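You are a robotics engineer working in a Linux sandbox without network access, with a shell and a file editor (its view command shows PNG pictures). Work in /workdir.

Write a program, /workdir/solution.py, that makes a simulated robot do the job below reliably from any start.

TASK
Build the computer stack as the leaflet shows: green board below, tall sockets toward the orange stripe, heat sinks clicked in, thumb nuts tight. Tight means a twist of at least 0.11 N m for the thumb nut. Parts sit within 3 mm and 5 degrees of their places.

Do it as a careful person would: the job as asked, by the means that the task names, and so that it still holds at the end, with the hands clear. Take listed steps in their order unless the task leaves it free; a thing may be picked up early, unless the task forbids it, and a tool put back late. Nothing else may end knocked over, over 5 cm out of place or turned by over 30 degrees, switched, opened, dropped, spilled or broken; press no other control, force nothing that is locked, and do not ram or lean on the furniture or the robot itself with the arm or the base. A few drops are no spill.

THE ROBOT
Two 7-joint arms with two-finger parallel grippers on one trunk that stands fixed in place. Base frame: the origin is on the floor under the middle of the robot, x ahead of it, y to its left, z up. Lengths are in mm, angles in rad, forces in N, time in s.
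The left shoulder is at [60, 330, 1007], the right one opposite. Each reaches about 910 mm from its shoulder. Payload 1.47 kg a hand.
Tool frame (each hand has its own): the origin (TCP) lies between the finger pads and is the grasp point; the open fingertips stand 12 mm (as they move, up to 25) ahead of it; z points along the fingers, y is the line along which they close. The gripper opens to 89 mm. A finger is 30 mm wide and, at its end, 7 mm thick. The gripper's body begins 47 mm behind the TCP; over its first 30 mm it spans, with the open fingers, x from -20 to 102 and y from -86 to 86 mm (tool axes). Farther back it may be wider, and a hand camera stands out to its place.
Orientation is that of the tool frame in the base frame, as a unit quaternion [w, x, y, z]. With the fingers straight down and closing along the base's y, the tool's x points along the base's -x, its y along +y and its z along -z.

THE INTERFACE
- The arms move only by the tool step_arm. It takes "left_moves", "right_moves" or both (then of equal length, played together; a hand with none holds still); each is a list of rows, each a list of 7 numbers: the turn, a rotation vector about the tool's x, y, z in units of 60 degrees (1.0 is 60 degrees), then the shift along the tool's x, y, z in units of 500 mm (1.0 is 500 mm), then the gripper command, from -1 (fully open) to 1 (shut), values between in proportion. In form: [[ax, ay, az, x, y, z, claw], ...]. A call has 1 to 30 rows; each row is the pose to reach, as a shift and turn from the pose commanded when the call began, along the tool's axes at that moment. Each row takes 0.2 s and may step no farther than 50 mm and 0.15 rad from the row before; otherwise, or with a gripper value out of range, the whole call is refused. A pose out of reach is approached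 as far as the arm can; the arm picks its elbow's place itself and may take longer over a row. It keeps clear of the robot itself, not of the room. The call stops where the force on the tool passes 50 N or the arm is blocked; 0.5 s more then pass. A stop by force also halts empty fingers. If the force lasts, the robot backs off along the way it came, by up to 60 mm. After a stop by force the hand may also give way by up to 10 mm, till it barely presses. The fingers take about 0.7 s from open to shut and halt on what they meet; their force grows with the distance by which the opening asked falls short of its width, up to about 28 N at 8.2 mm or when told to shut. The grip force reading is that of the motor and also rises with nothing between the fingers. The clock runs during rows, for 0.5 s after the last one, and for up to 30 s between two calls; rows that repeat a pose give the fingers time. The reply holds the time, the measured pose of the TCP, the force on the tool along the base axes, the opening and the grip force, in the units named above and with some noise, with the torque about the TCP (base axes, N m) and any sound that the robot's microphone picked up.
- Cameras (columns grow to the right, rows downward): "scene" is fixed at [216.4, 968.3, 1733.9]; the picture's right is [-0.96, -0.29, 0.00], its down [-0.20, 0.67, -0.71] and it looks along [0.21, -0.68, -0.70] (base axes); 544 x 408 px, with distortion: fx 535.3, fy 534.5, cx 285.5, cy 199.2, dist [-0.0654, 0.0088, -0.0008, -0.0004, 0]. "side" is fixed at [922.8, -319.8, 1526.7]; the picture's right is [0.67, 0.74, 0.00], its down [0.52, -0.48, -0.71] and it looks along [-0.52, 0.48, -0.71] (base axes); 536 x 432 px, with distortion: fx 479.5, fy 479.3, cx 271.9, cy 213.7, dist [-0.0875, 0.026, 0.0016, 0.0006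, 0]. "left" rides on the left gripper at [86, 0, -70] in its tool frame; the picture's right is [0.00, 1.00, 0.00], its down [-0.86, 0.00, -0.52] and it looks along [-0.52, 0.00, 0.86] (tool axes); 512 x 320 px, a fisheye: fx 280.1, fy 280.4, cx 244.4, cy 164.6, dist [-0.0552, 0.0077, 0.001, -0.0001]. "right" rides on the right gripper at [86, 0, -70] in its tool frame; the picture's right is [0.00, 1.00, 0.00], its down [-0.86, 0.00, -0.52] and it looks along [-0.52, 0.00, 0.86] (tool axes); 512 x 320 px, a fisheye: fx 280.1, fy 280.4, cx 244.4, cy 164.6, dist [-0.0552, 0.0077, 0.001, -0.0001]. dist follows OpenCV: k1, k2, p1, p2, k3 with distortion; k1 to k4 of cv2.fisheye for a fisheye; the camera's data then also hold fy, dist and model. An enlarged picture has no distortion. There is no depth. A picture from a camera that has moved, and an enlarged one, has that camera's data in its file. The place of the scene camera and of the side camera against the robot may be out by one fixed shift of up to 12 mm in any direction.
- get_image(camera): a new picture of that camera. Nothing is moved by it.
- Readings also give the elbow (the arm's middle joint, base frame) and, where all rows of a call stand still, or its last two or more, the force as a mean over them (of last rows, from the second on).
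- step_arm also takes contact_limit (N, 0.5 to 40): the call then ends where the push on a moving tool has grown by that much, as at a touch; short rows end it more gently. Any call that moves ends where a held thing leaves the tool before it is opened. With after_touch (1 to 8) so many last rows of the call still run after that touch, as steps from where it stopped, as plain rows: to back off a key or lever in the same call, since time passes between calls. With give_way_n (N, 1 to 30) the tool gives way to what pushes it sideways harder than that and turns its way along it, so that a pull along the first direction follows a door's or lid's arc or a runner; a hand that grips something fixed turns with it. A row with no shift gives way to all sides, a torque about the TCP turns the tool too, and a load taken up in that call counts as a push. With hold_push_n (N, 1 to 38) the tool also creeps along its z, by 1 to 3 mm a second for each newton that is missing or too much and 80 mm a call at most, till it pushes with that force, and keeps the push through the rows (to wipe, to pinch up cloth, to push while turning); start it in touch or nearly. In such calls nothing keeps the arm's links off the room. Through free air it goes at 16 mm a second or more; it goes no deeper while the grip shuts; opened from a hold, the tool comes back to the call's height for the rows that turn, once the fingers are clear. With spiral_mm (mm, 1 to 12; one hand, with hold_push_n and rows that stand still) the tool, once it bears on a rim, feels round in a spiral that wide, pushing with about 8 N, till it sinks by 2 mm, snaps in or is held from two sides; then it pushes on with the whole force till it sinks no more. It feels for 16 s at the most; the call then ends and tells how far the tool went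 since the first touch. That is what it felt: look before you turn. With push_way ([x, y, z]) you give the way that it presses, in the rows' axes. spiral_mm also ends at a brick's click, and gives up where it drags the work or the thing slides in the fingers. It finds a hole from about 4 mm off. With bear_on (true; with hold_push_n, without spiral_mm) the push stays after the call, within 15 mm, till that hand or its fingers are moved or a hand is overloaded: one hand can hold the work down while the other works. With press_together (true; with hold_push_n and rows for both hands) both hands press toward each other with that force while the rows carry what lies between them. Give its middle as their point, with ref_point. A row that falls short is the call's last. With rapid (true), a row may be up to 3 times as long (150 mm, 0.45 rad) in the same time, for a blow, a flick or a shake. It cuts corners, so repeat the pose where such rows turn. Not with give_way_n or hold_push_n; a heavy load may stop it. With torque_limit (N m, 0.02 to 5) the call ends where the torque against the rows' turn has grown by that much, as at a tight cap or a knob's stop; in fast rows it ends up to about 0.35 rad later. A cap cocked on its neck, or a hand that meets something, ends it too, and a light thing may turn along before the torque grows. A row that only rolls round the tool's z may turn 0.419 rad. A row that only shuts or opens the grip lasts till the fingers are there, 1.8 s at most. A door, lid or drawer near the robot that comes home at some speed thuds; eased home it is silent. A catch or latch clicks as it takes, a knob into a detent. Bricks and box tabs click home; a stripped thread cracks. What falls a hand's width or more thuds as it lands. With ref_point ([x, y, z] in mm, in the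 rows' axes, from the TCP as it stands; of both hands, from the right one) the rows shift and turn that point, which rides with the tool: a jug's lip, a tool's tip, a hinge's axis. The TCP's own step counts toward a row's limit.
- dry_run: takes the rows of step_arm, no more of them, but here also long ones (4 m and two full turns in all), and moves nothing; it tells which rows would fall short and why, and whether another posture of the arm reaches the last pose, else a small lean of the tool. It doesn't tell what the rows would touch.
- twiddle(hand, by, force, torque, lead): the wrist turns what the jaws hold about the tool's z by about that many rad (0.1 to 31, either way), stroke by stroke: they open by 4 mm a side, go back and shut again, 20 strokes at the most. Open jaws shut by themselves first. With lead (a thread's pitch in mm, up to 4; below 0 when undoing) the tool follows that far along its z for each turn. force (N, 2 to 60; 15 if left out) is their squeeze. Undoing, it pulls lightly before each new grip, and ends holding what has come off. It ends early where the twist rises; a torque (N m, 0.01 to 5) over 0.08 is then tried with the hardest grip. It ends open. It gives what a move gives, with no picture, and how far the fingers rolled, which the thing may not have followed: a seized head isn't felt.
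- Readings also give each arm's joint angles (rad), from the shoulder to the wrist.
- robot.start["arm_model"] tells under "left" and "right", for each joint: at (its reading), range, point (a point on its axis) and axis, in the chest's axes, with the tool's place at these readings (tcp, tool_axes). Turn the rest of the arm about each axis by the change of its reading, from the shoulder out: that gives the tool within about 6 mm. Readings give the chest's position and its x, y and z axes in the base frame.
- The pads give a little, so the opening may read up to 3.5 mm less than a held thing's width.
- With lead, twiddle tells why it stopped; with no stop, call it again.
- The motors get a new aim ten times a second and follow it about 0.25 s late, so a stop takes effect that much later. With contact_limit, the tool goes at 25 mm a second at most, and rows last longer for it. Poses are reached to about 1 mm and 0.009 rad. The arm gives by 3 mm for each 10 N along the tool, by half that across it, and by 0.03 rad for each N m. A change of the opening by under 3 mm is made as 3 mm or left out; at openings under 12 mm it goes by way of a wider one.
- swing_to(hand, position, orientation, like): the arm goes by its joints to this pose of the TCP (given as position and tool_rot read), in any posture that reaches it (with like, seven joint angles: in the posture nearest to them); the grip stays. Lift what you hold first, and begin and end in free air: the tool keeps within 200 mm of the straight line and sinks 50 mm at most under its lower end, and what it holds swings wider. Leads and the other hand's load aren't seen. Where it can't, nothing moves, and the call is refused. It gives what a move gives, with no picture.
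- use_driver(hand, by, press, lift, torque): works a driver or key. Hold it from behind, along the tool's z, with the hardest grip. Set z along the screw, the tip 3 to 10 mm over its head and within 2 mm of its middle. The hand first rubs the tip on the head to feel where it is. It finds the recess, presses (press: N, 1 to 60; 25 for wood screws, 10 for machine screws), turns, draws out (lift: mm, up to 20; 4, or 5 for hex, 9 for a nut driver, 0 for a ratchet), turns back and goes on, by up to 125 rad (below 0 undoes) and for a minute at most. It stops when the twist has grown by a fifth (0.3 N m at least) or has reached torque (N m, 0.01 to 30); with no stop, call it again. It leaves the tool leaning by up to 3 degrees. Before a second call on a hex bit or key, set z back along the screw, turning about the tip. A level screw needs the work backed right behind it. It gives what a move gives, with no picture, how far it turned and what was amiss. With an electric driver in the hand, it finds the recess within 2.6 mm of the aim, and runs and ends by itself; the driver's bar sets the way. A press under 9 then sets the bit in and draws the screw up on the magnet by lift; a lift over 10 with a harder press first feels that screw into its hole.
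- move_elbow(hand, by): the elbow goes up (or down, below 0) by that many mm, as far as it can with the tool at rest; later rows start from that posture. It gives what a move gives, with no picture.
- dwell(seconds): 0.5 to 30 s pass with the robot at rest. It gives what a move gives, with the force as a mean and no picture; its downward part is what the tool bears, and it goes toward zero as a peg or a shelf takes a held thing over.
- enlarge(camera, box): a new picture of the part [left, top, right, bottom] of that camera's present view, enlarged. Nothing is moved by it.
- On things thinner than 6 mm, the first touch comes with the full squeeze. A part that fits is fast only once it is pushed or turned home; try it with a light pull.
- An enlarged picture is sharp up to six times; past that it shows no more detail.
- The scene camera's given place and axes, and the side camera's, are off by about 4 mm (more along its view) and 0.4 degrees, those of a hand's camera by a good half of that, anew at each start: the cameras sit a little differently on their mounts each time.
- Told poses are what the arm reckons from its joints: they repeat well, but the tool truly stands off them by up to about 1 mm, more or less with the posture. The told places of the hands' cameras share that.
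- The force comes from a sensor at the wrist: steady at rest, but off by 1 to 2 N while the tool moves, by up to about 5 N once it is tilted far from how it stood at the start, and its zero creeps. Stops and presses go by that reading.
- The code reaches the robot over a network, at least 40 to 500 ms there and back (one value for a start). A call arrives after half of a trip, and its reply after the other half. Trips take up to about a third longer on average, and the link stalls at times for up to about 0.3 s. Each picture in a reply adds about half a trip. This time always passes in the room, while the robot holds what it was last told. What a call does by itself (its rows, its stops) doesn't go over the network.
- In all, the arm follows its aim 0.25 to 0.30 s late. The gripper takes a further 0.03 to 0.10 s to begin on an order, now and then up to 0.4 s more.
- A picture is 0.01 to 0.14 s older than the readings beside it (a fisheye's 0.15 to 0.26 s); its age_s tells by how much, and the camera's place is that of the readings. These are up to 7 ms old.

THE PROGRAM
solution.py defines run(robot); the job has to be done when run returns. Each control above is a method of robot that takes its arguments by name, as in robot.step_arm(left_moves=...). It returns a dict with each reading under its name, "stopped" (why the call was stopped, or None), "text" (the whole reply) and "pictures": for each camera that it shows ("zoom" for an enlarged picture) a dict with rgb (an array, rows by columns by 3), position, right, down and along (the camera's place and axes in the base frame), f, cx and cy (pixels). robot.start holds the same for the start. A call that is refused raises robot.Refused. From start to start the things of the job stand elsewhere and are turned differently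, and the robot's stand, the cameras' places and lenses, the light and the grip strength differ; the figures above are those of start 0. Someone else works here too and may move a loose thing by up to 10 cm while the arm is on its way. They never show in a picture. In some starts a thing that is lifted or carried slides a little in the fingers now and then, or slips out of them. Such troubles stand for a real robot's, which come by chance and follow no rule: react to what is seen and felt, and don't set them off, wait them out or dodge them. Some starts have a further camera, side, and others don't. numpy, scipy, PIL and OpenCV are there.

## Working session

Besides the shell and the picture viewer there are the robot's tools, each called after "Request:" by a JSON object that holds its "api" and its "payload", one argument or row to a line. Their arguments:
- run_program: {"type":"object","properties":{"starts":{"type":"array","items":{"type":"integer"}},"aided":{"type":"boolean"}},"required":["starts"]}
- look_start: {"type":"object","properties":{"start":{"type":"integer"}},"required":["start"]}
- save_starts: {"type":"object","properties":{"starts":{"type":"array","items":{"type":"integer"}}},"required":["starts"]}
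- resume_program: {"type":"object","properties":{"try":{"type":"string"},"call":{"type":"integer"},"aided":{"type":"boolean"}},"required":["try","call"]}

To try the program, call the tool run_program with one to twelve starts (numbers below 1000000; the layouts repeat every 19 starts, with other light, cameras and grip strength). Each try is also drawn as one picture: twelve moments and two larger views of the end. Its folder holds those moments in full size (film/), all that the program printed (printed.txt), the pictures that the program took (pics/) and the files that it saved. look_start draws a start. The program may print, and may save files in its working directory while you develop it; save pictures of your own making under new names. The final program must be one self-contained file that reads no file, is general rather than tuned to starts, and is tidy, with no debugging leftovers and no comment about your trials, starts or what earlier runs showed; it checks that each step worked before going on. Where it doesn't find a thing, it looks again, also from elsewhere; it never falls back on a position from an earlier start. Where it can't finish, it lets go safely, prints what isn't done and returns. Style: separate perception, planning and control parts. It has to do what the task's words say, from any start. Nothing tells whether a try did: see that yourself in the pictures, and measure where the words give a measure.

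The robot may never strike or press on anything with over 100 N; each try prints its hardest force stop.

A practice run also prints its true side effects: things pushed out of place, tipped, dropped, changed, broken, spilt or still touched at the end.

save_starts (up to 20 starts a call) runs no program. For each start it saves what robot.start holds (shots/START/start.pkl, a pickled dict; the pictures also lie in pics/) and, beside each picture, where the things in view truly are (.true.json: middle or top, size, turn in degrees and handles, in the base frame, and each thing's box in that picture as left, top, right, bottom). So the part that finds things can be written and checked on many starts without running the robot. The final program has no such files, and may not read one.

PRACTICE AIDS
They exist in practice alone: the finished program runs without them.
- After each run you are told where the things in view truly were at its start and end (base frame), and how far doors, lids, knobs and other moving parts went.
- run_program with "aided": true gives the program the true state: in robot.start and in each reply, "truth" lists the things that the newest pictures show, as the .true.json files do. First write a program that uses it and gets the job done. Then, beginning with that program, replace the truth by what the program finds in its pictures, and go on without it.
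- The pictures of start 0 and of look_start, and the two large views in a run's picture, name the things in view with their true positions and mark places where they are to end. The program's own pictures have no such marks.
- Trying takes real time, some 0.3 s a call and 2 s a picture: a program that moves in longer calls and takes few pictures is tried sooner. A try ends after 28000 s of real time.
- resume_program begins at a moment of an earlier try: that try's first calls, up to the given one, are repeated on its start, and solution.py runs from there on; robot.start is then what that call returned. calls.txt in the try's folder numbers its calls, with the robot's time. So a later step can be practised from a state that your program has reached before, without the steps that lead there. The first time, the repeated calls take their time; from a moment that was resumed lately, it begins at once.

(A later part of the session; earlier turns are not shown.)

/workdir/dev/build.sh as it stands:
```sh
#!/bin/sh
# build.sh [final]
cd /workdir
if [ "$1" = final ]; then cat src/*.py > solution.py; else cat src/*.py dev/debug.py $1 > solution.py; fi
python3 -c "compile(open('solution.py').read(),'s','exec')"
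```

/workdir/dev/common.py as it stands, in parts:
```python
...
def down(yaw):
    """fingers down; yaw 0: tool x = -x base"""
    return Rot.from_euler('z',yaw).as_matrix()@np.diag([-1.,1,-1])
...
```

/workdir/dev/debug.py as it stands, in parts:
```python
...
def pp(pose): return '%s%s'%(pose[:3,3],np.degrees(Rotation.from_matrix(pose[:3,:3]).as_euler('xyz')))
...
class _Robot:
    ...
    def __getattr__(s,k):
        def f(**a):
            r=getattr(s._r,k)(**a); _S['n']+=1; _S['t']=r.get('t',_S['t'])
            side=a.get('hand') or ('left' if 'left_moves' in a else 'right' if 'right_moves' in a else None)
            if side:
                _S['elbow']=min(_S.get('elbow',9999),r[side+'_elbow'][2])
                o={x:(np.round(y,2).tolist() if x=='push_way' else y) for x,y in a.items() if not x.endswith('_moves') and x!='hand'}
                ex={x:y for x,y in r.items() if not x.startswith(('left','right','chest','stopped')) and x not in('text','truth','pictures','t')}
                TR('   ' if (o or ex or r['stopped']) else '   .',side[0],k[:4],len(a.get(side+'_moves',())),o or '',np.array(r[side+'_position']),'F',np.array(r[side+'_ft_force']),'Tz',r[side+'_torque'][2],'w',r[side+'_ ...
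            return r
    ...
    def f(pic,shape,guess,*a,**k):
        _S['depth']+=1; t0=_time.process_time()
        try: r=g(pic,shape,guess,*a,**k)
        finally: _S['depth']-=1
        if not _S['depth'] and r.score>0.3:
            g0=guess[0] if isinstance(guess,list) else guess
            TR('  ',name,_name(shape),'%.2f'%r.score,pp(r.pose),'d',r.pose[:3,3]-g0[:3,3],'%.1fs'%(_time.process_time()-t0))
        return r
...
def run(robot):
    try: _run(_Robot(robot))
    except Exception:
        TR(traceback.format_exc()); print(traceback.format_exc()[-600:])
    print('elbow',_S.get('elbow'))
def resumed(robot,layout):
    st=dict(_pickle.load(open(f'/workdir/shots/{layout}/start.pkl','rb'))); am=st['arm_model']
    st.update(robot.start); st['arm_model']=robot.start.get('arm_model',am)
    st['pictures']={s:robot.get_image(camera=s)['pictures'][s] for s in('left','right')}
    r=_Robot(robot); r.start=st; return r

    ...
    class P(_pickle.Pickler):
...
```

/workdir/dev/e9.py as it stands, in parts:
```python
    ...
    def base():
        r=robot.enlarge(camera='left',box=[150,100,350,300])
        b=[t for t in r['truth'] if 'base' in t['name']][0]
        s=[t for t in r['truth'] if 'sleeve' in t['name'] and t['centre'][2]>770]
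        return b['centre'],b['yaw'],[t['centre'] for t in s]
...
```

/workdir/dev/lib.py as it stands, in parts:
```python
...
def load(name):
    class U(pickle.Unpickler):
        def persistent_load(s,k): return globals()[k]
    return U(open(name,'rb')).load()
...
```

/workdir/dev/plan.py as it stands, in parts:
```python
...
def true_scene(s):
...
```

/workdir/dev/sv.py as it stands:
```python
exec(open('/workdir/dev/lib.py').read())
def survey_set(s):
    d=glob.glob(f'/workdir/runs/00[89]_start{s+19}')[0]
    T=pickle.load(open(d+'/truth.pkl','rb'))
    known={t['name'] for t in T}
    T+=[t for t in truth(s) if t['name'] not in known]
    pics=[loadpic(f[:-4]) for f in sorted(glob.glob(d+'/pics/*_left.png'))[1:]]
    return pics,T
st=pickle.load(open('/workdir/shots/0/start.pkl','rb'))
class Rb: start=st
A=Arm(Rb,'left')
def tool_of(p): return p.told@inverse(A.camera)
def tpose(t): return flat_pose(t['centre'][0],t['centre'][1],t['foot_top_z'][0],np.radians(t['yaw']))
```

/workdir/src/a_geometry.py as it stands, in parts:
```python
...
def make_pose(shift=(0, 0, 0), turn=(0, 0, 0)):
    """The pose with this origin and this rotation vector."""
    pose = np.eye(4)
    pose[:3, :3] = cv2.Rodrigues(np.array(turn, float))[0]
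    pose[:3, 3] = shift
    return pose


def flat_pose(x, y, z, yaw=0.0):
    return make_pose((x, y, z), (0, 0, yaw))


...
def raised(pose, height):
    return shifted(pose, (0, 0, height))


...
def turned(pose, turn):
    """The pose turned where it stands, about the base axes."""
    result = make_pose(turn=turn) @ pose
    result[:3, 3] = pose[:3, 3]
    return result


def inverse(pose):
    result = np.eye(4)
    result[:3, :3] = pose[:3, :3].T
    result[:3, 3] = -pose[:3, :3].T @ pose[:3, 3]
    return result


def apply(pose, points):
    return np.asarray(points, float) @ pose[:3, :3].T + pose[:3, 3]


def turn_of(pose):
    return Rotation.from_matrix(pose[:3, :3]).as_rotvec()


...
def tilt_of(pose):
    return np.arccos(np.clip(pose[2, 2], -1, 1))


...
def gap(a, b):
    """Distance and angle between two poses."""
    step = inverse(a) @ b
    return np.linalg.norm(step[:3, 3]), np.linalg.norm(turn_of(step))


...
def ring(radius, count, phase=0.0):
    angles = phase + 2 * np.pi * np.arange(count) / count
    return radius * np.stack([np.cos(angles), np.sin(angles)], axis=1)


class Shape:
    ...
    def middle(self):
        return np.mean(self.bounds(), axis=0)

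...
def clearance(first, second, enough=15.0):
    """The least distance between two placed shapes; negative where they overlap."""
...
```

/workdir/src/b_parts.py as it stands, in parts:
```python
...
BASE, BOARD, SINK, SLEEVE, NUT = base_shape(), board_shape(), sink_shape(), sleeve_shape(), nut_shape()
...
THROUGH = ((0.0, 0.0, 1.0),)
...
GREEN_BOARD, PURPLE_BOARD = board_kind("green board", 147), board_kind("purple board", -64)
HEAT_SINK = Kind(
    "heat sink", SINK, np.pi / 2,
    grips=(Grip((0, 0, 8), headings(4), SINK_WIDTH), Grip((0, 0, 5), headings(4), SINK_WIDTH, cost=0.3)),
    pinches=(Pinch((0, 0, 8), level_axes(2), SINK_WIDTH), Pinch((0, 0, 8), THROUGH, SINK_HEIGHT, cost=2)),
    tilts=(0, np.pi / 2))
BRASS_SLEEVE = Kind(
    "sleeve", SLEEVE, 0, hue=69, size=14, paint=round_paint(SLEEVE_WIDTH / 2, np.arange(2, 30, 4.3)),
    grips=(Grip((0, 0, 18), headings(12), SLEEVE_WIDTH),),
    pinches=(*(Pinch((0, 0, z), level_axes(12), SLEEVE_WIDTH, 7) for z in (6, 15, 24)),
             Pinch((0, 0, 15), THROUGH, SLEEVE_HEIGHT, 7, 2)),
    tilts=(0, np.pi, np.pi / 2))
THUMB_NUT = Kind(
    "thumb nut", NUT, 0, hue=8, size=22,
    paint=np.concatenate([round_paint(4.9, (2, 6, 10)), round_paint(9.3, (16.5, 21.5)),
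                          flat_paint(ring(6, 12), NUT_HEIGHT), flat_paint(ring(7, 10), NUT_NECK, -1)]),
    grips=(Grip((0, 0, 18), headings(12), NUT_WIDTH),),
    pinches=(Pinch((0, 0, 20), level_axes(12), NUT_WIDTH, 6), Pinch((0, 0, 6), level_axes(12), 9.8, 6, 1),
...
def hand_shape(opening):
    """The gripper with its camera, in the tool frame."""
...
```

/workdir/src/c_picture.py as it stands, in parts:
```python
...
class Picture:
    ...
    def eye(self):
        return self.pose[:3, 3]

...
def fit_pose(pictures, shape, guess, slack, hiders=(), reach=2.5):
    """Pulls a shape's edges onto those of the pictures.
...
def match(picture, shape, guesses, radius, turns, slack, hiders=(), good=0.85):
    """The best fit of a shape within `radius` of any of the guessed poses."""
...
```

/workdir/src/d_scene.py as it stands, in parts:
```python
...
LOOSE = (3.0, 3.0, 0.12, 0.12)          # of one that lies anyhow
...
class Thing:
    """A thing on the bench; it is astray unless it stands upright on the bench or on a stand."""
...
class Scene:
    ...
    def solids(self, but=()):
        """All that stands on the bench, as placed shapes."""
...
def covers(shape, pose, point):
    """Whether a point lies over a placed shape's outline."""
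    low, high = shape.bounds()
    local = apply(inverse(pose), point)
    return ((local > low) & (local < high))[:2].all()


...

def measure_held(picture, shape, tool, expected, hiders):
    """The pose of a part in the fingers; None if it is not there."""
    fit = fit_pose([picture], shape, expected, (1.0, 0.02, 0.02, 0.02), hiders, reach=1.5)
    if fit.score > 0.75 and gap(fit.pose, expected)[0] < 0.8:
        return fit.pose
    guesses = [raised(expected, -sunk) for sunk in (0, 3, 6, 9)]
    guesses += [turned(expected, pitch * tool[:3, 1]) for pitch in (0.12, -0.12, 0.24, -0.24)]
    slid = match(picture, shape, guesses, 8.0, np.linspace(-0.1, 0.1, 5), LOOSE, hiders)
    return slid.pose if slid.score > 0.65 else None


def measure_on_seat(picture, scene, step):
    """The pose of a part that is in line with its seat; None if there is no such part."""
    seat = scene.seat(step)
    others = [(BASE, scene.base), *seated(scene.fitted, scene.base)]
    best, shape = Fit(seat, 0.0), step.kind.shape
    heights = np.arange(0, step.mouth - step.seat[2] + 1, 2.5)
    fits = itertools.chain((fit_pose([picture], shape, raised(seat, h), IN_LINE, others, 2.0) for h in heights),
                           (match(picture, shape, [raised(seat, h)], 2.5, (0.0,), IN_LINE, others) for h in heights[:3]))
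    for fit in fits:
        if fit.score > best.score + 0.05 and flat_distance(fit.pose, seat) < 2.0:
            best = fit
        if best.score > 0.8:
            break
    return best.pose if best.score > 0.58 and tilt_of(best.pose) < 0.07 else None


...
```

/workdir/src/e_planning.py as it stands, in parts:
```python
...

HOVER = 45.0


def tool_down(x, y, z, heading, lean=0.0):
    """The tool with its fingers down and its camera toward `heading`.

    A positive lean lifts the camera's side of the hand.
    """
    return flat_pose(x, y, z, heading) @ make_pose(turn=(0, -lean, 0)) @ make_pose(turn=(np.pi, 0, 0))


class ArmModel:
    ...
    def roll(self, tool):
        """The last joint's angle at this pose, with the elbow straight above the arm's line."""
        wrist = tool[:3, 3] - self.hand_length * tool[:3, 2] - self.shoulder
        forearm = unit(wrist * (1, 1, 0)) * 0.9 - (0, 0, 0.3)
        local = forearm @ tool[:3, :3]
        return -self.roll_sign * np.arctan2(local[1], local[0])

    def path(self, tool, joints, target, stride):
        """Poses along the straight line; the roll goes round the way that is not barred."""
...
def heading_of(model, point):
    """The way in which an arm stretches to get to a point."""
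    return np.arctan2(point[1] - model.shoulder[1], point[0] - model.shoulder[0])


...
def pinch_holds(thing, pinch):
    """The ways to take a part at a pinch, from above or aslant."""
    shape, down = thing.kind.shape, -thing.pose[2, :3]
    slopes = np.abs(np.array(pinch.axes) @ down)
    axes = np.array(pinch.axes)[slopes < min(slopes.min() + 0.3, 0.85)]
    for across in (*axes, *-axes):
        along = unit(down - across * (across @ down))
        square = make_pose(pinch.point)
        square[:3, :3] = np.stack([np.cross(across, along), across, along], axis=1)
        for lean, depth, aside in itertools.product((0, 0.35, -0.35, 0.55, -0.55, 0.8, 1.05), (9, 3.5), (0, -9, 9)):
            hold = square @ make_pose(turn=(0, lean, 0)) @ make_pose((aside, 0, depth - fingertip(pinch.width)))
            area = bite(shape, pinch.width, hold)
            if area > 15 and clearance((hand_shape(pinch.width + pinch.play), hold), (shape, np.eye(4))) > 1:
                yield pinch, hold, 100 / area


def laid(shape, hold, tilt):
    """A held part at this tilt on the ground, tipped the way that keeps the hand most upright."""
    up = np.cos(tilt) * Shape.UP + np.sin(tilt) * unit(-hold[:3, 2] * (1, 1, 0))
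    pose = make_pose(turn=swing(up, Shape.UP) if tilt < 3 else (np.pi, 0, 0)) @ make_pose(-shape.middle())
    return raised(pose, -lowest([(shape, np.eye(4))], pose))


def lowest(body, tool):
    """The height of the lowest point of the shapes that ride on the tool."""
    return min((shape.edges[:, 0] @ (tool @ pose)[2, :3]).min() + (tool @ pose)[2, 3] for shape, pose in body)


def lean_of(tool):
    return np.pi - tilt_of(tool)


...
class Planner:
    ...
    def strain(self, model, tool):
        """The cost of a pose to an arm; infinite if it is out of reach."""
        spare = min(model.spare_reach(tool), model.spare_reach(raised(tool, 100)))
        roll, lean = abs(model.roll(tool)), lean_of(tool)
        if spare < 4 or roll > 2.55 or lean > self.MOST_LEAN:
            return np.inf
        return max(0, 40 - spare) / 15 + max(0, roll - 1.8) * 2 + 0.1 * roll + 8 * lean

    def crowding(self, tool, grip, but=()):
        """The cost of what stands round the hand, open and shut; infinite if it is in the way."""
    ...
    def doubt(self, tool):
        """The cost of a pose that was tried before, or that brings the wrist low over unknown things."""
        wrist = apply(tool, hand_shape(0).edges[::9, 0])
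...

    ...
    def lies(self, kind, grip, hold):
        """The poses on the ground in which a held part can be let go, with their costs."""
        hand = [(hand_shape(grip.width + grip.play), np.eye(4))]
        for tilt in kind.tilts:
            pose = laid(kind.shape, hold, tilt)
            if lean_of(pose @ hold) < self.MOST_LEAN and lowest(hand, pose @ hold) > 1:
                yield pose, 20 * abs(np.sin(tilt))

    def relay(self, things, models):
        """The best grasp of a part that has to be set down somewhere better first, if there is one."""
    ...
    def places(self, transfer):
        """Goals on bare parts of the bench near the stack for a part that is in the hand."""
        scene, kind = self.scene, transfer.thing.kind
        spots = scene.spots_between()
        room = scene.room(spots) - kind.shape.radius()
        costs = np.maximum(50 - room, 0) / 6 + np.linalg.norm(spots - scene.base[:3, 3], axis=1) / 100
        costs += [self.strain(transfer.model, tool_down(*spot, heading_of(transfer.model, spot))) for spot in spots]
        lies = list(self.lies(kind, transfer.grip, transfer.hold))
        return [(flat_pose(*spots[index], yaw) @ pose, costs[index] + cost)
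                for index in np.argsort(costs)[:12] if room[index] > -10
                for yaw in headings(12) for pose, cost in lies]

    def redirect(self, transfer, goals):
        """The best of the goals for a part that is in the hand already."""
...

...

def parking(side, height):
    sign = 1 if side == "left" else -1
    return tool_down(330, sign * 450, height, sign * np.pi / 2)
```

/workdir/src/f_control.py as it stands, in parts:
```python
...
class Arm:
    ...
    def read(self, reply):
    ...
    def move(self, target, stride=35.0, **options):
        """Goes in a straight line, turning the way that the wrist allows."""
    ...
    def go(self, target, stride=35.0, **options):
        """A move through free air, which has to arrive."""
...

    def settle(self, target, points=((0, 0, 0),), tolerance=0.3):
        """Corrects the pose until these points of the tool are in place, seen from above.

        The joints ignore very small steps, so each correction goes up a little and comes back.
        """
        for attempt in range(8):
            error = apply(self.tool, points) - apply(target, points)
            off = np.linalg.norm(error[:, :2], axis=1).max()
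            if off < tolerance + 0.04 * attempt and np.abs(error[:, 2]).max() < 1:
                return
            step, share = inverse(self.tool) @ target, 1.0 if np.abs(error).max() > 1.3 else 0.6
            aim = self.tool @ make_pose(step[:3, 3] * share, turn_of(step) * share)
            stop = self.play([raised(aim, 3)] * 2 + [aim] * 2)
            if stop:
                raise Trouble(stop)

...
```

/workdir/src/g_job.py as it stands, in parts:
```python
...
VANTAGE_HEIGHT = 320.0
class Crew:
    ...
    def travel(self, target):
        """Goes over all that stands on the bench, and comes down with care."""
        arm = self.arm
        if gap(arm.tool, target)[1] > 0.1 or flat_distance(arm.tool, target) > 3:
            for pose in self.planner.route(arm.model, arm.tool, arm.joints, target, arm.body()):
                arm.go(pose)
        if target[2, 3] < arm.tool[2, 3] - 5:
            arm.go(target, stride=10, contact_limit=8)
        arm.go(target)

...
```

```bash
cd /workdir && cat > dev/e12.py <<'EOF'
def run(robot):
  try:
    robot=resumed(robot,21%19); A=Arm(robot,'left'); st=robot.start
    print(st['left_joint angles'],st['left_elbow'],st['right_position'],st['right_elbow'],pp(A.tool))
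    print(st['arm_model']['left']['range'])
    T=tool_down(480,-120,1060.7,-1.57)
    poses=A.model.path(A.tool,A.joints,T,35.)
    steps=[inverse(A.tool)@p for p in poses]
    rows=np.array([[*(turn_of(t)/(np.pi/3)),*(t[:3,3]/500),-1] for t in steps]).tolist()
    print(robot.dry_run(left_moves=rows)['text'][:700])
    r=robot.step_arm(left_moves=rows); print(r['text'][:500]); A.read(r); print(A.joints)
    r=robot.swing_to(hand='left',position=T[:3,3].tolist(),orientation=np.roll(Rotation.from_matrix(T[:3,:3]).as_quat(),1).tolist()); A.read(r); print(A.joints,r['left_elbow'],pp(A.tool),r['t'])
  except Exception: print(traceback.format_exc()[-900:])
EOF
dev/build.sh dev/e12.py; grep -h "\[47[89]\.. -1[12]\|\[48[01]\.. -1[12]" runs/026_start21/trace.txt | sed 's/  */ /g' | cut -c1-140 | head
```

```text
(no output)
```

Request:
{"api": "resume_program", "payload": {
  "try": "026_start21",
  "call": 477
}}

```text
start 21: the program ran to its end; ended at 748 s after 3 calls; force stops 0; side effects: none; picture: runs/027_start21/film.png
truly, at the start (base frame, mm): stack base middle [456.0, 59.0, 772.0], turned -21.0 degrees; green circuit board middle [329.0, 207.0, 765.0], turned -88.0 degrees; purple circuit board middle [429.0, 210.0, 765.0], turned -88.0 degrees; brass sleeve middle [284.0, -91.0, 763.0], turned -91.0 degrees; brass sleeve middle [328.0, -92.0, 763.0], turned -91.0 degrees; brass sleeve middle [372.0, -93.0, 763.0], turned -91.0 degrees; brass sleeve middle [416.0, -94.0, 763.0], turned -91.0 degrees; heat sink middle [526.0, -97.0, 748.0], turned -88.0 degrees; heat sink middle [525.0, -147.0, 748.0], turned -136.0 degrees; thumb nut middle [283.0, -137.0, 760.0], turned 89.0 degrees; thumb nut middle [327.0, -138.0, 760.0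], turned 89.0 degrees; thumb nut middle [371.0, -139.0, 760.0], turned 89.0 degrees; thumb nut middle [415.0, -140.0, 760.0], turned 89.0 degrees; board rest middle [379.0, 209.0, 748.0], turned -88.0 degrees; peg holder middle [350.0, -116.0, 748.0], turned -91.0 degrees; stack leaflet middle [739.0, 132.0, 873.0], turned -97.0 degrees
truly, at the end (base frame, mm): stack base middle [456.0, 59.0, 772.0], turned -21.0 degrees; green circuit board middle [457.0, 57.0, 770.0], turned -21.0 degrees; purple circuit board middle [429.0, 210.0, 765.0], turned -88.0 degrees; brass sleeve middle [428.0, 94.0, 779.0], turned -46.0 degrees; brass sleeve middle [501.0, 66.0, 779.0], turned -46.0 degrees; brass sleeve middle [412.0, 50.0, 779.0], turned -75.0 degrees; brass sleeve middle [302.0, 66.0, 755.0], turned -92.0 degrees; heat sink middle [561.0, -27.0, 748.0], turned -91.0 degrees; heat sink middle [457.0, 57.0, 773.0], turned -111.0 degrees; thumb nut middle [283.0, -137.0, 760.0], turned 89.0 degrees; thumb nut middle [327.0, -138.0, 760.0], turned 89.0 degrees; thumb nut middle [371.0, -139.0, 760.0], turned 89.0 degrees; thumb nut middle [415.0, -139.0, 760.0], turned 89.0 degrees; peg holder middle [349.0, -115.0, 748.0], turned -91.0 degrees; stack leaflet middle [739.0, 132.0, 873.0], turned -97.0 degrees; board rest middle [379.0, 209.0, 748.0], turned -88.0 degrees
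[3.06, -0.86, -1.6, 1.255, -0.88, 1.751, 0.192] [287.2, 296.1, 1196.9] [330.4, -450.1, 1060.4] [-74.9, -321.1, 1272.0] [ 478.9  -64.6 1060.6][179.9   -0.06 -59.33]
[[-3.05433, 3.05433], [-2.02458, 2.05949], [-3.05433, 3.05433], [-0.05236, 3.15905], [-3.05433, 3.05433], [-1.65806, 3.10669], [-3.05433, 3.05433]]
Traceback (most recent call last):
  File "solution.py", line 2362, in run
    print(robot.dry_run(left_moves=rows)['text'][:700])
          ~~~~~~~~~~~~~^^^^^^^^^^^^^^^^^
  File "solution.py", line 2261, in f
    _S['elbow']=min(_S.get('elbow',9999),r[side+'_elbow'][2])
                                         ~^^^^^^^^^^^^^^^
KeyError: 'left_elbow'
```

```bash
cd /workdir && python3 - <<'EOF'
import pickle,numpy as np
np.set_printoptions(precision=2,suppress=True)
st=pickle.load(open('shots/2/start.pkl','rb'))
for side in('left','right'):
    m=st['arm_model'][side]
    for k in range(7): print(m['at'][k],m['range'][k],np.array(m['point'][k]),np.array(m['axis'][k]))
    print(m['tcp'],m['tool_axes'],st[side+'_elbow'],st['chest position'])
for s in range(19):
    st=pickle.load(open(f'shots/{s}/start.pkl','rb')); print(s,st['left_joint angles'],st['right_joint angles'])
EOF
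```

```text
0.48136 [-3.05433, 3.05433] [ 60. 330.   0.] [ 0.  0. -1.]
-0.05341 [-2.02458, 2.05949] [ 60. 330.   0.] [0.46 0.89 0.  ]
0.05952 [-3.05433, 3.05433] [ 46.1 337.2 292.6] [ 0.05 -0.02 -1.  ]
2.0087 [-0.05236, 3.15905] [ 91.1 310.2 295.4] [0.51 0.86 0.  ]
0.00384 [-3.05433, 3.05433] [388.3 132.  238.7] [-0.8   0.48  0.38]
1.18647 [-1.65806, 3.10669] [388.3 132.  238.7] [ 0.51  0.86 -0.  ]
-2.60194 [-3.05433, 3.05433] [453.4  92.9 141.7] [0. 0. 1.]
[453.4, 92.9, -8.1] [[-1.0, -0.0003, 0.0004], [-0.0003, 1.0, -0.0002], [-0.0004, -0.0002, -1.0]] [91.0, 309.8, 1302.0] [0.1, 0.1, 1006.9]
1.3083 [-3.05433, 3.05433] [  60. -330.    0.] [0. 0. 1.]
-0.7381 [-2.02458, 2.05949] [  60. -330.    0.] [-0.97  0.26  0.  ]
-0.7114 [-3.05433, 3.05433] [   8.9 -520.4  216.7] [-0.17 -0.65  0.74]
2.10975 [-0.05236, 3.15905] [  49.6 -500.9  243.5] [-0.61  0.66  0.44]
-0.4564 [-3.05433, 3.05433] [ 327.6 -305.8  332.8] [0.76 0.65 0.06]
1.62682 [-1.65806, 3.10669] [ 327.6 -305.8  332.8] [-0.65  0.76 -0.  ]
-2.4288 [-3.05433, 3.05433] [ 385.3 -256.1  235.9] [ 0.  0. -1.]
[385.6, -256.0, 86.1] [[-1.0, 0.0004, -0.0019], [0.0004, 1.0, 0.0006], [0.0019, 0.0006, -1.0]] [50.0, -501.0, 1251.1] [0.1, 0.1, 1006.9]
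0 [0.976, -0.185, -0.463, 2.042, -0.087, 1.267, -2.595] [1.368, -0.635, -0.82, 2.217, -0.457, 1.408, -2.405]
1 [0.88, -0.295, -0.213, 1.976, -0.063, 1.456, -2.459] [1.169, -0.75, -0.822, 2.133, -0.525, 1.573, -2.641]
2 [0.482, -0.054, 0.059, 2.009, 0.003, 1.187, -2.602] [1.309, -0.738, -0.712, 2.11, -0.457, 1.627, -2.429]
3 [1.506, -0.791, -0.799, 2.066, -0.538, 1.674, -2.321] [1.457, -0.463, -0.852, 2.03, -0.349, 1.436, -2.431]
4 [0.517, -0.068, 0.009, 2.066, -0.002, 1.141, -2.616] [1.686, -0.562, -1.164, 2.082, -0.527, 1.337, -2.423]
5 [0.702, -0.208, -0.23, 2.039, -0.049, 1.307, -2.651] [1.288, -0.731, -0.728, 2.173, -0.459, 1.56, -2.433]
6 [1.197, -0.435, -0.784, 2.07, -0.307, 1.4, -2.625] [1.407, -0.525, -0.843, 2.15, -0.393, 1.375, -2.424]
7 [0.681, -0.269, -0.253, 2.169, -0.07, 1.236, -2.681] [1.452, -0.354, -0.876, 2.07, -0.279, 1.314, -2.463]
8 [0.686, -0.246, -0.246, 2.155, -0.063, 1.225, -2.672] [1.422, -0.508, -0.806, 2.002, -0.36, 1.513, -2.436]
9 [0.684, -0.213, -0.213, 1.983, -0.045, 1.367, -2.658] [1.15, -0.375, -0.651, 2.126, -0.23, 1.326, -2.55]
10 [0.888, -0.26, -0.41, 2.054, -0.106, 1.328, -2.625] [1.841, -0.421, -1.417, 1.96, -0.438, 1.279, -2.569]
11 [0.7, -0.225, -0.236, 2.044, -0.054, 1.318, -2.658] [1.454, -0.354, -0.916, 2.178, -0.298, 1.199, -2.459]
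12 [0.859, -0.22, -0.365, 1.962, -0.079, 1.386, -2.625] [1.021, -0.456, -0.37, 2.121, -0.159, 1.447, -2.433]
13 [0.675, -0.297, -0.248, 2.021, -0.073, 1.41, -2.69] [1.506, -0.789, -0.911, 2.021, -0.597, 1.656, -2.429]
14 [0.682, -0.298, -0.257, 2.089, -0.077, 1.344, -2.686] [1.457, -0.314, -0.908, 2.142, -0.264, 1.208, -2.473]
15 [1.728, -0.401, -1.279, 2.03, -0.407, 1.257, -2.539] [1.454, -0.34, -0.878, 2.063, -0.271, 1.312, -2.466]
16 [0.639, -0.463, -0.297, 2.248, -0.136, 1.335, -2.742] [1.415, -0.504, -0.853, 2.155, -0.382, 1.347, -2.428]
17 [0.737, -0.239, -0.07, 1.95, -0.016, 1.433, -2.471] [1.415, -0.503, -0.859, 2.164, -0.384, 1.339, -2.426]
18 [0.698, -0.227, -0.237, 2.032, -0.054, 1.337, -2.662] [1.36, -0.623, -0.78, 2.131, -0.426, 1.491, -2.424]
```

```bash
cd /workdir && python3 - <<'EOF'
p='dev/debug.py'; s=open(p).read()
s=s.replace("            if side:\n","            if side and side+'_elbow' in r:\n")
s=s.replace("""'q7 %.1f e%.0f'%(r[side+'_joint angles'][6],r[side+'_elbow'][2])""","""'q %.1f %.1f %.1f/%.1f e%.0f'%(*r[side+'_joint angles'][:3],r[side+'_joint angles'][6],r[side+'_elbow'][2])""")
s=s.replace("""_S['elbow']=min(_S.get('elbow',9999),r[side+'_elbow'][2])""","""_S['elbow']=min(_S.get('elbow',9999),r[side+'_elbow'][2]); _S['q3']=max(_S.get('q3',0),abs(r[side+'_joint angles'][2]))""")
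s=s.replace("print('elbow',_S.get('elbow'))","print('elbow',_S.get('elbow'),_S.get('q3'))")
open(p,'w').write(s)
EOF
cat > dev/e12.py <<'EOF'
def run(robot):
  try:
    robot=resumed(robot,21%19); A=Arm(robot,'left'); st=robot.start
    T=tool_down(480,-120,1060.7,-1.57)
    poses=A.model.path(A.tool,A.joints,T,35.)
    steps=[inverse(A.tool)@p for p in poses]
    rows=np.array([[*(turn_of(t)/(np.pi/3)),*(t[:3,3]/500),-1] for t in steps]).tolist()
    print(robot.dry_run(left_moves=rows)['text'][:700])
    r=robot.step_arm(left_moves=rows); print(r['text'][:200]); A.read(r); print(A.joints)
    for T in (A.tool,tool_down(450,330,1100,0)):
      az=-heading_of(A.model,T[:3,3])
      try:
        r=robot.swing_to(hand='left',position=T[:3,3].tolist(),orientation=np.roll(Rotation.from_matrix(T[:3,:3]).as_quat(),1).tolist(),like=[az,0,0,2,0,1.2,0]); A.read(r); print(A.joints,r['left_elbow'],pp(A.tool),r['t'])
      except robot.Refused as e: print('refused',e)
    for p in ((600,30),(300,66),(480,-120),(330,450),(700,200),(250,250),(480,-120)):
        A.go(tool_down(*p,1000,0)); print(p,A.joints)
    A.read(robot.move_elbow(hand='left',by=100)); print(A.joints)
  except Exception: print(traceback.format_exc()[-900:])
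EOF
dev/build.sh dev/e12.py
```

```text
(no output)
```

Request:
{"api": "resume_program", "payload": {
  "try": "026_start21",
  "call": 477
}}

```text
start 21: the program ran to its end; ended at 782 s after 14 calls; force stops 0; side effects: none; picture: runs/028_start21/film.png
truly, at the start (base frame, mm): stack base middle [456.0, 59.0, 772.0], turned -21.0 degrees; green circuit board middle [329.0, 207.0, 765.0], turned -88.0 degrees; purple circuit board middle [429.0, 210.0, 765.0], turned -88.0 degrees; brass sleeve middle [284.0, -91.0, 763.0], turned -91.0 degrees; brass sleeve middle [328.0, -92.0, 763.0], turned -91.0 degrees; brass sleeve middle [372.0, -93.0, 763.0], turned -91.0 degrees; brass sleeve middle [416.0, -94.0, 763.0], turned -91.0 degrees; heat sink middle [526.0, -97.0, 748.0], turned -88.0 degrees; heat sink middle [525.0, -147.0, 748.0], turned -136.0 degrees; thumb nut middle [283.0, -137.0, 760.0], turned 89.0 degrees; thumb nut middle [327.0, -138.0, 760.0], turned 89.0 degrees; thumb nut middle [371.0, -139.0, 760.0], turned 89.0 degrees; thumb nut middle [415.0, -140.0, 760.0], turned 89.0 degrees; board rest middle [379.0, 209.0, 748.0], turned -88.0 degrees; peg holder middle [350.0, -116.0, 748.0], turned -91.0 degrees; stack leaflet middle [739.0, 132.0, 873.0], turned -97.0 degrees
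truly, at the end (base frame, mm): stack base middle [456.0, 59.0, 772.0], turned -21.0 degrees; green circuit board middle [457.0, 57.0, 770.0], turned -21.0 degrees; purple circuit board middle [429.0, 210.0, 765.0], turned -88.0 degrees; brass sleeve middle [428.0, 94.0, 779.0], turned -46.0 degrees; brass sleeve middle [501.0, 66.0, 779.0], turned -46.0 degrees; brass sleeve middle [412.0, 50.0, 779.0], turned -75.0 degrees; brass sleeve middle [302.0, 66.0, 755.0], turned -92.0 degrees; heat sink middle [561.0, -27.0, 748.0], turned -91.0 degrees; heat sink middle [457.0, 57.0, 773.0], turned -111.0 degrees; thumb nut middle [283.0, -137.0, 760.0], turned 89.0 degrees; thumb nut middle [327.0, -138.0, 760.0], turned 89.0 degrees; thumb nut middle [371.0, -139.0, 760.0], turned 89.0 degrees; thumb nut middle [415.0, -139.0, 760.0], turned 89.0 degrees; peg holder middle [349.0, -115.0, 748.0], turned -91.0 degrees; stack leaflet middle [739.0, 132.0, 873.0], turned -97.0 degrees; board rest middle [379.0, 209.0, 748.0], turned -88.0 degrees
left hand would fall short: row 1, 2, 3, 4 (row 1: joint 1 at its end (1 is at the shoulder); short by 13.0 mm and 0.122 rad; another posture of the arm reaches the last pose)
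t: 748.4
left_position: [478.8, -65.9, 1060.7]
left_tool_rot: [0.0, 0.867, -0.499, 0.0]
left_ft_force: [-0.2, 0.0, 0.1]
left_torque: [0.0, -0.04, 0.0]
left_width: 88.5
left_grasp_force: 0.1
left_joint
[ 3.07 -0.86 -1.6   1.25 -0.88  1.75  0.18]
[ 0.74  0.36  0.02  1.31 -0.01  1.47 -0.29] [171.1, 227.0, 1263.1] [ 478.6  -65.7 1060.3][179.9   -0.06 -60.1 ] 752.0
[ 0.   -0.29  0.    1.96 -0.    1.47  0.01] [26.0, 329.9, 1303.0] [ 451.   328.8 1100.1][-179.77   -0.11   -0.  ] 754.7
(600, 30) [ 0.33  0.52  0.25  1.25 -0.13  1.38  0.58]
(300, 66) [ 0.41 -0.43  0.36  2.33  0.16  1.23  0.69]
(480, -120) [ 0.53  0.54  0.42  1.26 -0.22  1.39  0.94]
(330, 450) [-0.08 -0.66 -0.27  2.5  -0.17  1.28 -0.25]
(700, 200) [ 0.2   0.7  -0.    0.95  0.    1.49  0.2 ]
(250, 250) [ 0.3  -1.01  0.07  2.69  0.06  1.45  0.33]
(480, -120) [ 0.52  0.55  0.44  1.25 -0.23  1.4   0.94]
[ 0.52  0.55  0.44  1.25 -0.23  1.39  0.94]
```

```bash
cd /workdir && python3 - <<'EOF'
p='src/d_scene.py'; s=open(p).read()
old=s[s.index("def measure_held("):s.index("def measure_on_seat(")]
new='''def measure_held(picture, shape, tool, expected, hiders):
    """The pose of a part in the fingers; None if it is not there.

    One picture tells distance poorly, so a slide downward is believed sooner than one toward the camera.
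    """
    def belief(fit):
        shift = (fit.pose - expected)[:3, 3]
        return fit.score - 0.04 * abs(shift @ tool[:3, 0]) - 0.005 * abs(shift[2])

    fits = [fit_pose([picture], shape, expected, (1.0, 0.02, 0.02, 0.02), hiders, reach=1.5)]
    slid = [raised(expected, -sunk) for sunk in np.arange(-4.5, 14, 1.5)]
    if belief(fits[0]) < 0.92:
        fits += [fit_pose([picture], shape, pose, (1.0, 1.5, 0.04, 0.04), hiders, reach=2.0) for pose in slid]
    if max(map(belief, fits)) < 0.8:
        pitched = [turned(expected, pitch * tool[:3, 1]) for pitch in (0.12, -0.12, 0.24, -0.24)]
        fits += [match(picture, shape, [guess], 8.0, np.linspace(-0.1, 0.1, 5), LOOSE, hiders)
                 for guess in slid[3::2] + pitched]
    best = max(fits, key=lambda fit: belief(fit) + 0.03 * (fit is fits[0]))
    return best.pose if best.score > 0.65 else None


'''
s=s.replace(old,new); open(p,'w').write(s)

p='src/e_planning.py'; s=open(p).read()
s=s.replace("""        for lean, depth, aside in itertools.product((0, 0.35, -0.35, 0.55, -0.55, 0.8, 1.05), (9, 3.5), (0, -9, 9)):
""","""        for lean, (depth, aside) in itertools.product(PINCH_LEANS, PINCH_PLACES):
""")
s=s.replace("HOVER = 45.0\n","""HOVER = 45.0
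PINCH_LEANS = (0, 0.35, -0.35, 0.55, -0.55, 0.8, -0.8, 1.05)
PINCH_PLACES = ((9, 0), (9, 9), (9, -9), (3.5, 0), (3.5, 9), (3.5, -9), (3, 12), (3, -12))    # depth, aside
""")
s=s.replace("""            pose = laid(kind.shape, hold, tilt)
            if lean_of(pose @ hold) < self.MOST_LEAN and lowest(hand, pose @ hold) > 1:
                yield pose, 20 * abs(np.sin(tilt))
""","""            pose = laid(kind.shape, hold, tilt)
            fall = max(0, 1 - lowest(hand, pose @ hold))
            if lean_of(pose @ hold) < self.MOST_LEAN and fall < 4:
                yield raised(pose, fall), 40 * abs(np.sin(tilt)) + 8 * fall
""")
s=s.replace("""        lies = list(self.lies(kind, transfer.grip, transfer.hold))
""","""        level = tool_down(0, 0, 0, 0) @ inverse(transfer.hold)
        body = [(hand_shape(transfer.grip.width), transfer.hold), (kind.shape, np.eye(4))]
        lies = [*self.lies(kind, transfer.grip, transfer.hold), (raised(level, 2 - lowest(body, level)), 80.0)]
""")
s=s.replace("""def parking(side, height):""","""def mid_air(model, tool, height):
    \"\"\"A pose high over the near part of the bench, in line with the arm.\"\"\"
    heading = heading_of(model, tool[:3, 3])
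    return tool_down(*model.shoulder[:2] + ring(400.0, 1, heading)[0], height, heading)


def parking(side, height):""")
open(p,'w').write(s)

p='src/f_control.py'; s=open(p).read()
s=s.replace("""    def settle(self""","""    def wound_up(self):
        \"\"\"Whether the shoulder has turned toward the end of its range.\"\"\"
        return abs(self.joints[0]) > 2.1

    def unwind(self, target):
        \"\"\"Swings to a pose in free air, in the posture with the shoulder half way.\"\"\"
        x, y, z, w = Rotation.from_matrix(target[:3, :3]).as_quat().tolist()
        self.read(self.robot.swing_to(hand=self.side, position=target[:3, 3].tolist(),
                                      orientation=[w, x, y, z], like=[0, 0, 0, 2.0, 0, 1.2, 0]))

    def settle(self""")
open(p,'w').write(s)

p='src/g_job.py'; s=open(p).read()
s=s.replace("""        arm = self.arm
        if gap(arm.tool, target)[1] > 0.1 or""","""        arm = self.arm
        if arm.wound_up():
            free = mid_air(arm.model, arm.tool, self.scene.bench + VANTAGE_HEIGHT + 50)
            arm.move(raised(arm.tool, np.clip(free[2, 3] - arm.tool[2, 3], 1, 150)))
            arm.move(free)
            arm.unwind(free)
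        if gap(arm.tool, target)[1] > 0.1 or""")
open(p,'w').write(s)
EOF
cat > dev/mc2.py <<'EOF'
# Monte Carlo of fallen parts on the bare bench: best relay
exec(open('/workdir/dev/plan.py').read().split("if __name__")[0])
rng=np.random.default_rng(1); kind,tilt={'s':(BRASS_SLEEVE,1),'n':(THUMB_NUT,1),'N':(THUMB_NUT,2),'h':(HEAT_SINK,1),'H':(HEAT_SINK,2),'B':(GREEN_BOARD,2)}[sys.argv[1]]; res=[]
for trial in range(int(sys.argv[2])):
    sc,M=true_scene(trial%19); P=Planner(sc)
    sc.things=[t for t in sc.things if t.kind not in (kind,GREEN_BOARD)]
    while True:
        pose=flat_pose(*(sc.base[:2,3]+rng.normal(0,70,2)),0,rng.uniform(0,7))@make_pose(turn=(0,tilt*np.pi/2,0))@make_pose(turn=(0,0,0 if kind.period else rng.uniform(0,7)))@make_pose(-kind.shape.middle())
        pose=raised(pose,740-lowest([(kind.shape,np.eye(4))],pose))
        if min(clearance((kind.shape,pose),o) for o in sc.solids())>8 and not covers(BASE,sc.base,pose[:3,3]): break
    t=Thing(kind,pose,True); sc.things.append(t); t0=time.time()
    r=P.relay([t],M)
    if r is None: res.append('--'); continue
    sc.things.remove(t); r2=P.redirect(r,P.places(r))
    res.append('%.0f%s/%.0f>'%(r.cost,'T' if r.grip.axes is THROUGH else '',np.degrees(lean_of(pose@r.hold)))+('--' if r2 is None else '%.0f(%.0f)'%(np.degrees(tilt_of(r2.goal)),np.degrees(lean_of(r2.goal@r.hold)))))
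print(sys.argv[1],*res,'%.1fs'%(time.time()-t0))
EOF
for k in s n N; do python3 dev/mc2.py $k 12 & done; wait; for k in h H B; do python3 dev/mc2.py $k 12 & done; wait
```

```text
n 43/1>90(0) 23/61>0(30) 42/32>0(58) 22/60>0(30) 43/5>90(0) 43/5>90(0) 43/5>90(0) 42/2>90(0) 43/6>90(0) 19/60>0(30) 43/4>90(0) 21/60>0(30) 1.7s
s 28/32>0(58) 43/6>90(0) 45T/0>90(0) 25/60>0(30) 43/5>90(0) 43/5>90(0) 43/5>90(0) 42/2>90(0) 43/6>90(0) 45T/0>90(0) 43/4>90(0) 43/6>90(0) 1.9s
N 57/32>90(58) 57/32>90(58) 57/32>90(58) 57/32>90(58) 57/32>90(58) 57/32>90(58) 57/32>90(58) 57/32>90(58) 57/32>90(58) 57/32>90(58) 58/32>90(58) 57/32>90(58) 3.4s
h 41/0>90(0) 41/0>90(0) 41/0>90(0) 41/0>90(0) 41/0>90(0) 41/0>90(0) 41/0>90(0) 41/0>90(0) 41/0>90(0) 41/0>90(0) 41/0>90(0) 41/0>90(0) 1.7s
H 71/60>120(0) 71/60>120(0) -- 73/60>120(0) 67/60>120(0) 68/60>120(0) 71/60>120(0) 68/60>120(0) -- 75/60>120(0) 74/60>120(0) 74/60>120(0) 1.2s
B 60/46>74(60) 60/46>74(60) 56/60>74(45) 58/46>74(60) 55/60>74(45) 57/60>74(45) 62/46>74(60) -- 61/46>74(60) 59/60>-- 60/46>-- 60/46>74(60) 1.3s
```

```bash
cd /workdir && cat > /tmp/v.py <<'EOF'
exec(open('/workdir/dev/plan.py').read().split("if __name__")[0])
rng=np.random.default_rng(1); kind,tilt=BRASS_SLEEVE,1
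for trial in range(8):
    sc,M=true_scene(trial%19); P=Planner(sc)
    sc.things=[t for t in sc.things if t.kind not in (kind,GREEN_BOARD)]
    while True:
        pose=flat_pose(*(sc.base[:2,3]+rng.normal(0,70,2)),0,rng.uniform(0,7))@make_pose(turn=(0,tilt*np.pi/2,0))@make_pose(turn=(0,0,0 if kind.period else rng.uniform(0,7)))@make_pose(-kind.shape.middle())
        pose=raised(pose,740-lowest([(kind.shape,np.eye(4))],pose))
        if min(clearance((kind.shape,pose),o) for o in sc.solids())>8 and not covers(BASE,sc.base,pose[:3,3]): break
    t=Thing(kind,pose,True); sc.things.append(t)
    out=[]
    for pinch in kind.pinches:
        for g,h,c in pinch_holds(t,pinch):
            L=[(p,c2) for p,c2 in P.lies(kind,g,h) if c2<35]
            if L and lowest([(hand_shape(g.width+g.play),np.eye(4))],pose@h)>740.8:
                tool=pose@h
                out.append('%d:%.0f s%.0f/%.0f c%.0f d%.0f'%(g.point[2],np.degrees(np.arcsin(tool[2,0])),P.strain(M[0],tool),P.strain(M[1],tool),P.crowding(tool,g,[t]),P.doubt(tool)))
    print(trial,'|'.join(sorted(set(out))))
EOF
python3 /tmp/v.py
```

```text
0 15:60 s8/9 cinf d7|15:60 sinf/inf cinf d1|24:-32 s4/5 c2 d0|24:46 sinf/inf c2 d0|24:60 sinf/inf cinf d1|6:-32 sinf/5 cinf d2|6:46 s6/7 cinf d2|6:60 s8/9 cinf d8
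1 
2 
3 15:60 s9/9 c2 d9|15:60 sinf/inf cinf d8|24:-32 s5/5 c2 d3|24:46 s7/7 c2 d3|24:60 s9/9 c2 d9|6:-32 s4/4 c2 d3|6:46 sinf/10 cinf d2|6:60 sinf/inf cinf d7
4 
5 
6 
7 15:60 s9/9 cinf d6|15:60 sinf/inf cinf d5|24:-31 s4/inf cinf d2|24:46 s8/inf cinf d2|24:60 sinf/inf cinf d6|6:-31 s5/inf cinf d3|6:46 s7/6 cinf d2|6:60 s9/9 cinf d6
```

```bash
cd /workdir && python3 - <<'EOF'
p='src/e_planning.py'; s=open(p).read()
s=s.replace("""PINCH_LEANS = (0, 0.35, -0.35, 0.55, -0.55, 0.8, -0.8, 1.05)
PINCH_PLACES = ((9, 0), (9, 9), (9, -9), (3.5, 0), (3.5, 9), (3.5, -9), (3, 12), (3, -12))    # depth, aside
""","""PINCH_LEANS, PINCH_DEPTHS, PINCH_OFFSETS = (0, 0.35, -0.35, -0.55, 0.7, 0.9, 1.05), (9, 3, -2), (0, 6, -6, 12, -12)
""")
s=s.replace("for lean, (depth, aside) in itertools.product(PINCH_LEANS, PINCH_PLACES):","for lean, depth, aside in itertools.product(PINCH_LEANS, PINCH_DEPTHS, PINCH_OFFSETS):")
s=s.replace("""    slopes = np.abs(np.array(pinch.axes) @ down)
    axes = np.array(pinch.axes)[slopes < min(slopes.min() + 0.3, 0.85)]
""","""    axes = apply(flat_pose(0, 0, 0, 0 if thing.kind.period else np.arctan2(down[1], down[0])), pinch.axes)
    slopes = np.abs(axes @ down)
    axes = axes[slopes < min(slopes.min() + 0.3, 0.85)]
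""")
s=s.replace("""        hand = [(hand_shape(grip.width + grip.play), np.eye(4))]
        for tilt""","""        hand = [(hand_shape(grip.width + play), np.eye(4)) for play in (0, grip.play)]
        for tilt""")
open(p,'w').write(s)
EOF
for k in s n; do python3 dev/mc2.py $k 12 & done; wait; for k in h H; do python3 dev/mc2.py $k 12 & done; wait;  for k in N B; do python3 dev/mc2.py $k 12 & done; wait
```

```text
n 18/32>0(58) 19/32>0(58) 18/32>0(58) 20/32>0(58) 21/35>0(58) 20/35>0(58) 17/52>0(38) 42/0>90(0) 17/52>0(38) 19/32>0(58) 20/32>0(58) 19/52>0(38) 2.4s
s 18/32>0(58) 17/52>180(38) 20/60>0(30) 20/52>0(38) 18/52>180(38) 21/52>180(38) 18/52>0(38) 41/32>180(58) 17/52>0(38) 17/52>180(38) 20/32>180(58) 18/52>0(38) 2.9s
h 17/32>0(58) 16/32>0(58) 17/32>0(58) 16/32>0(58) 15/32>0(58) 41/0>90(0) 16/32>0(58) 16/32>0(58) 26/52>0(38) 16/32>0(58) 18/32>0(58) 19/32>0(58) 1.9s
H 57/32>90(58) 55/32>90(58) 56/32>90(58) 56/32>90(58) 55/60>90(30) 55/60>90(30) 57/52>90(38) 55/52>90(38) 55/32>90(58) 55/32>90(58) 56/32>90(58) 57/60>90(30) 2.2s
B 58/52>74(54) 58/52>74(54) 56/60>74(45) 56/52>74(54) 55/60>74(45) 56/52>74(54) 64/60>74(45) -- 60/52>74(54) 58/52>-- 59/52>-- 59/52>74(54) 2.4s
N 57/32>90(58) 57/32>90(58) 57/32>90(58) 57/32>90(58) 57/32>90(58) 57/32>90(58) 57/32>90(58) 57/32>90(58) 57/32>90(58) 57/32>90(58) 58/32>90(58) 57/32>90(58) 6.0s
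```

```bash
cd /workdir && sed -i 's/for index in np.argsort(costs)\[:12\] if room\[index\] > -10$/for index in np.argsort(costs)[:12]/' src/e_planning.py && grep -n "argsort(costs)" src/e_planning.py && python3 dev/mc2.py B 12 && dev/build.sh dev/drops.py
```

```text
261:                for index in np.argsort(costs)[:12]
B 58/52>74(54) 58/52>74(54) 56/60>74(45) 56/52>74(54) 55/60>74(45) 56/52>74(54) 64/60>74(45) -- 60/52>74(54) 58/52>74(54) 59/52>74(54) 59/52>74(54) 2.3s
```

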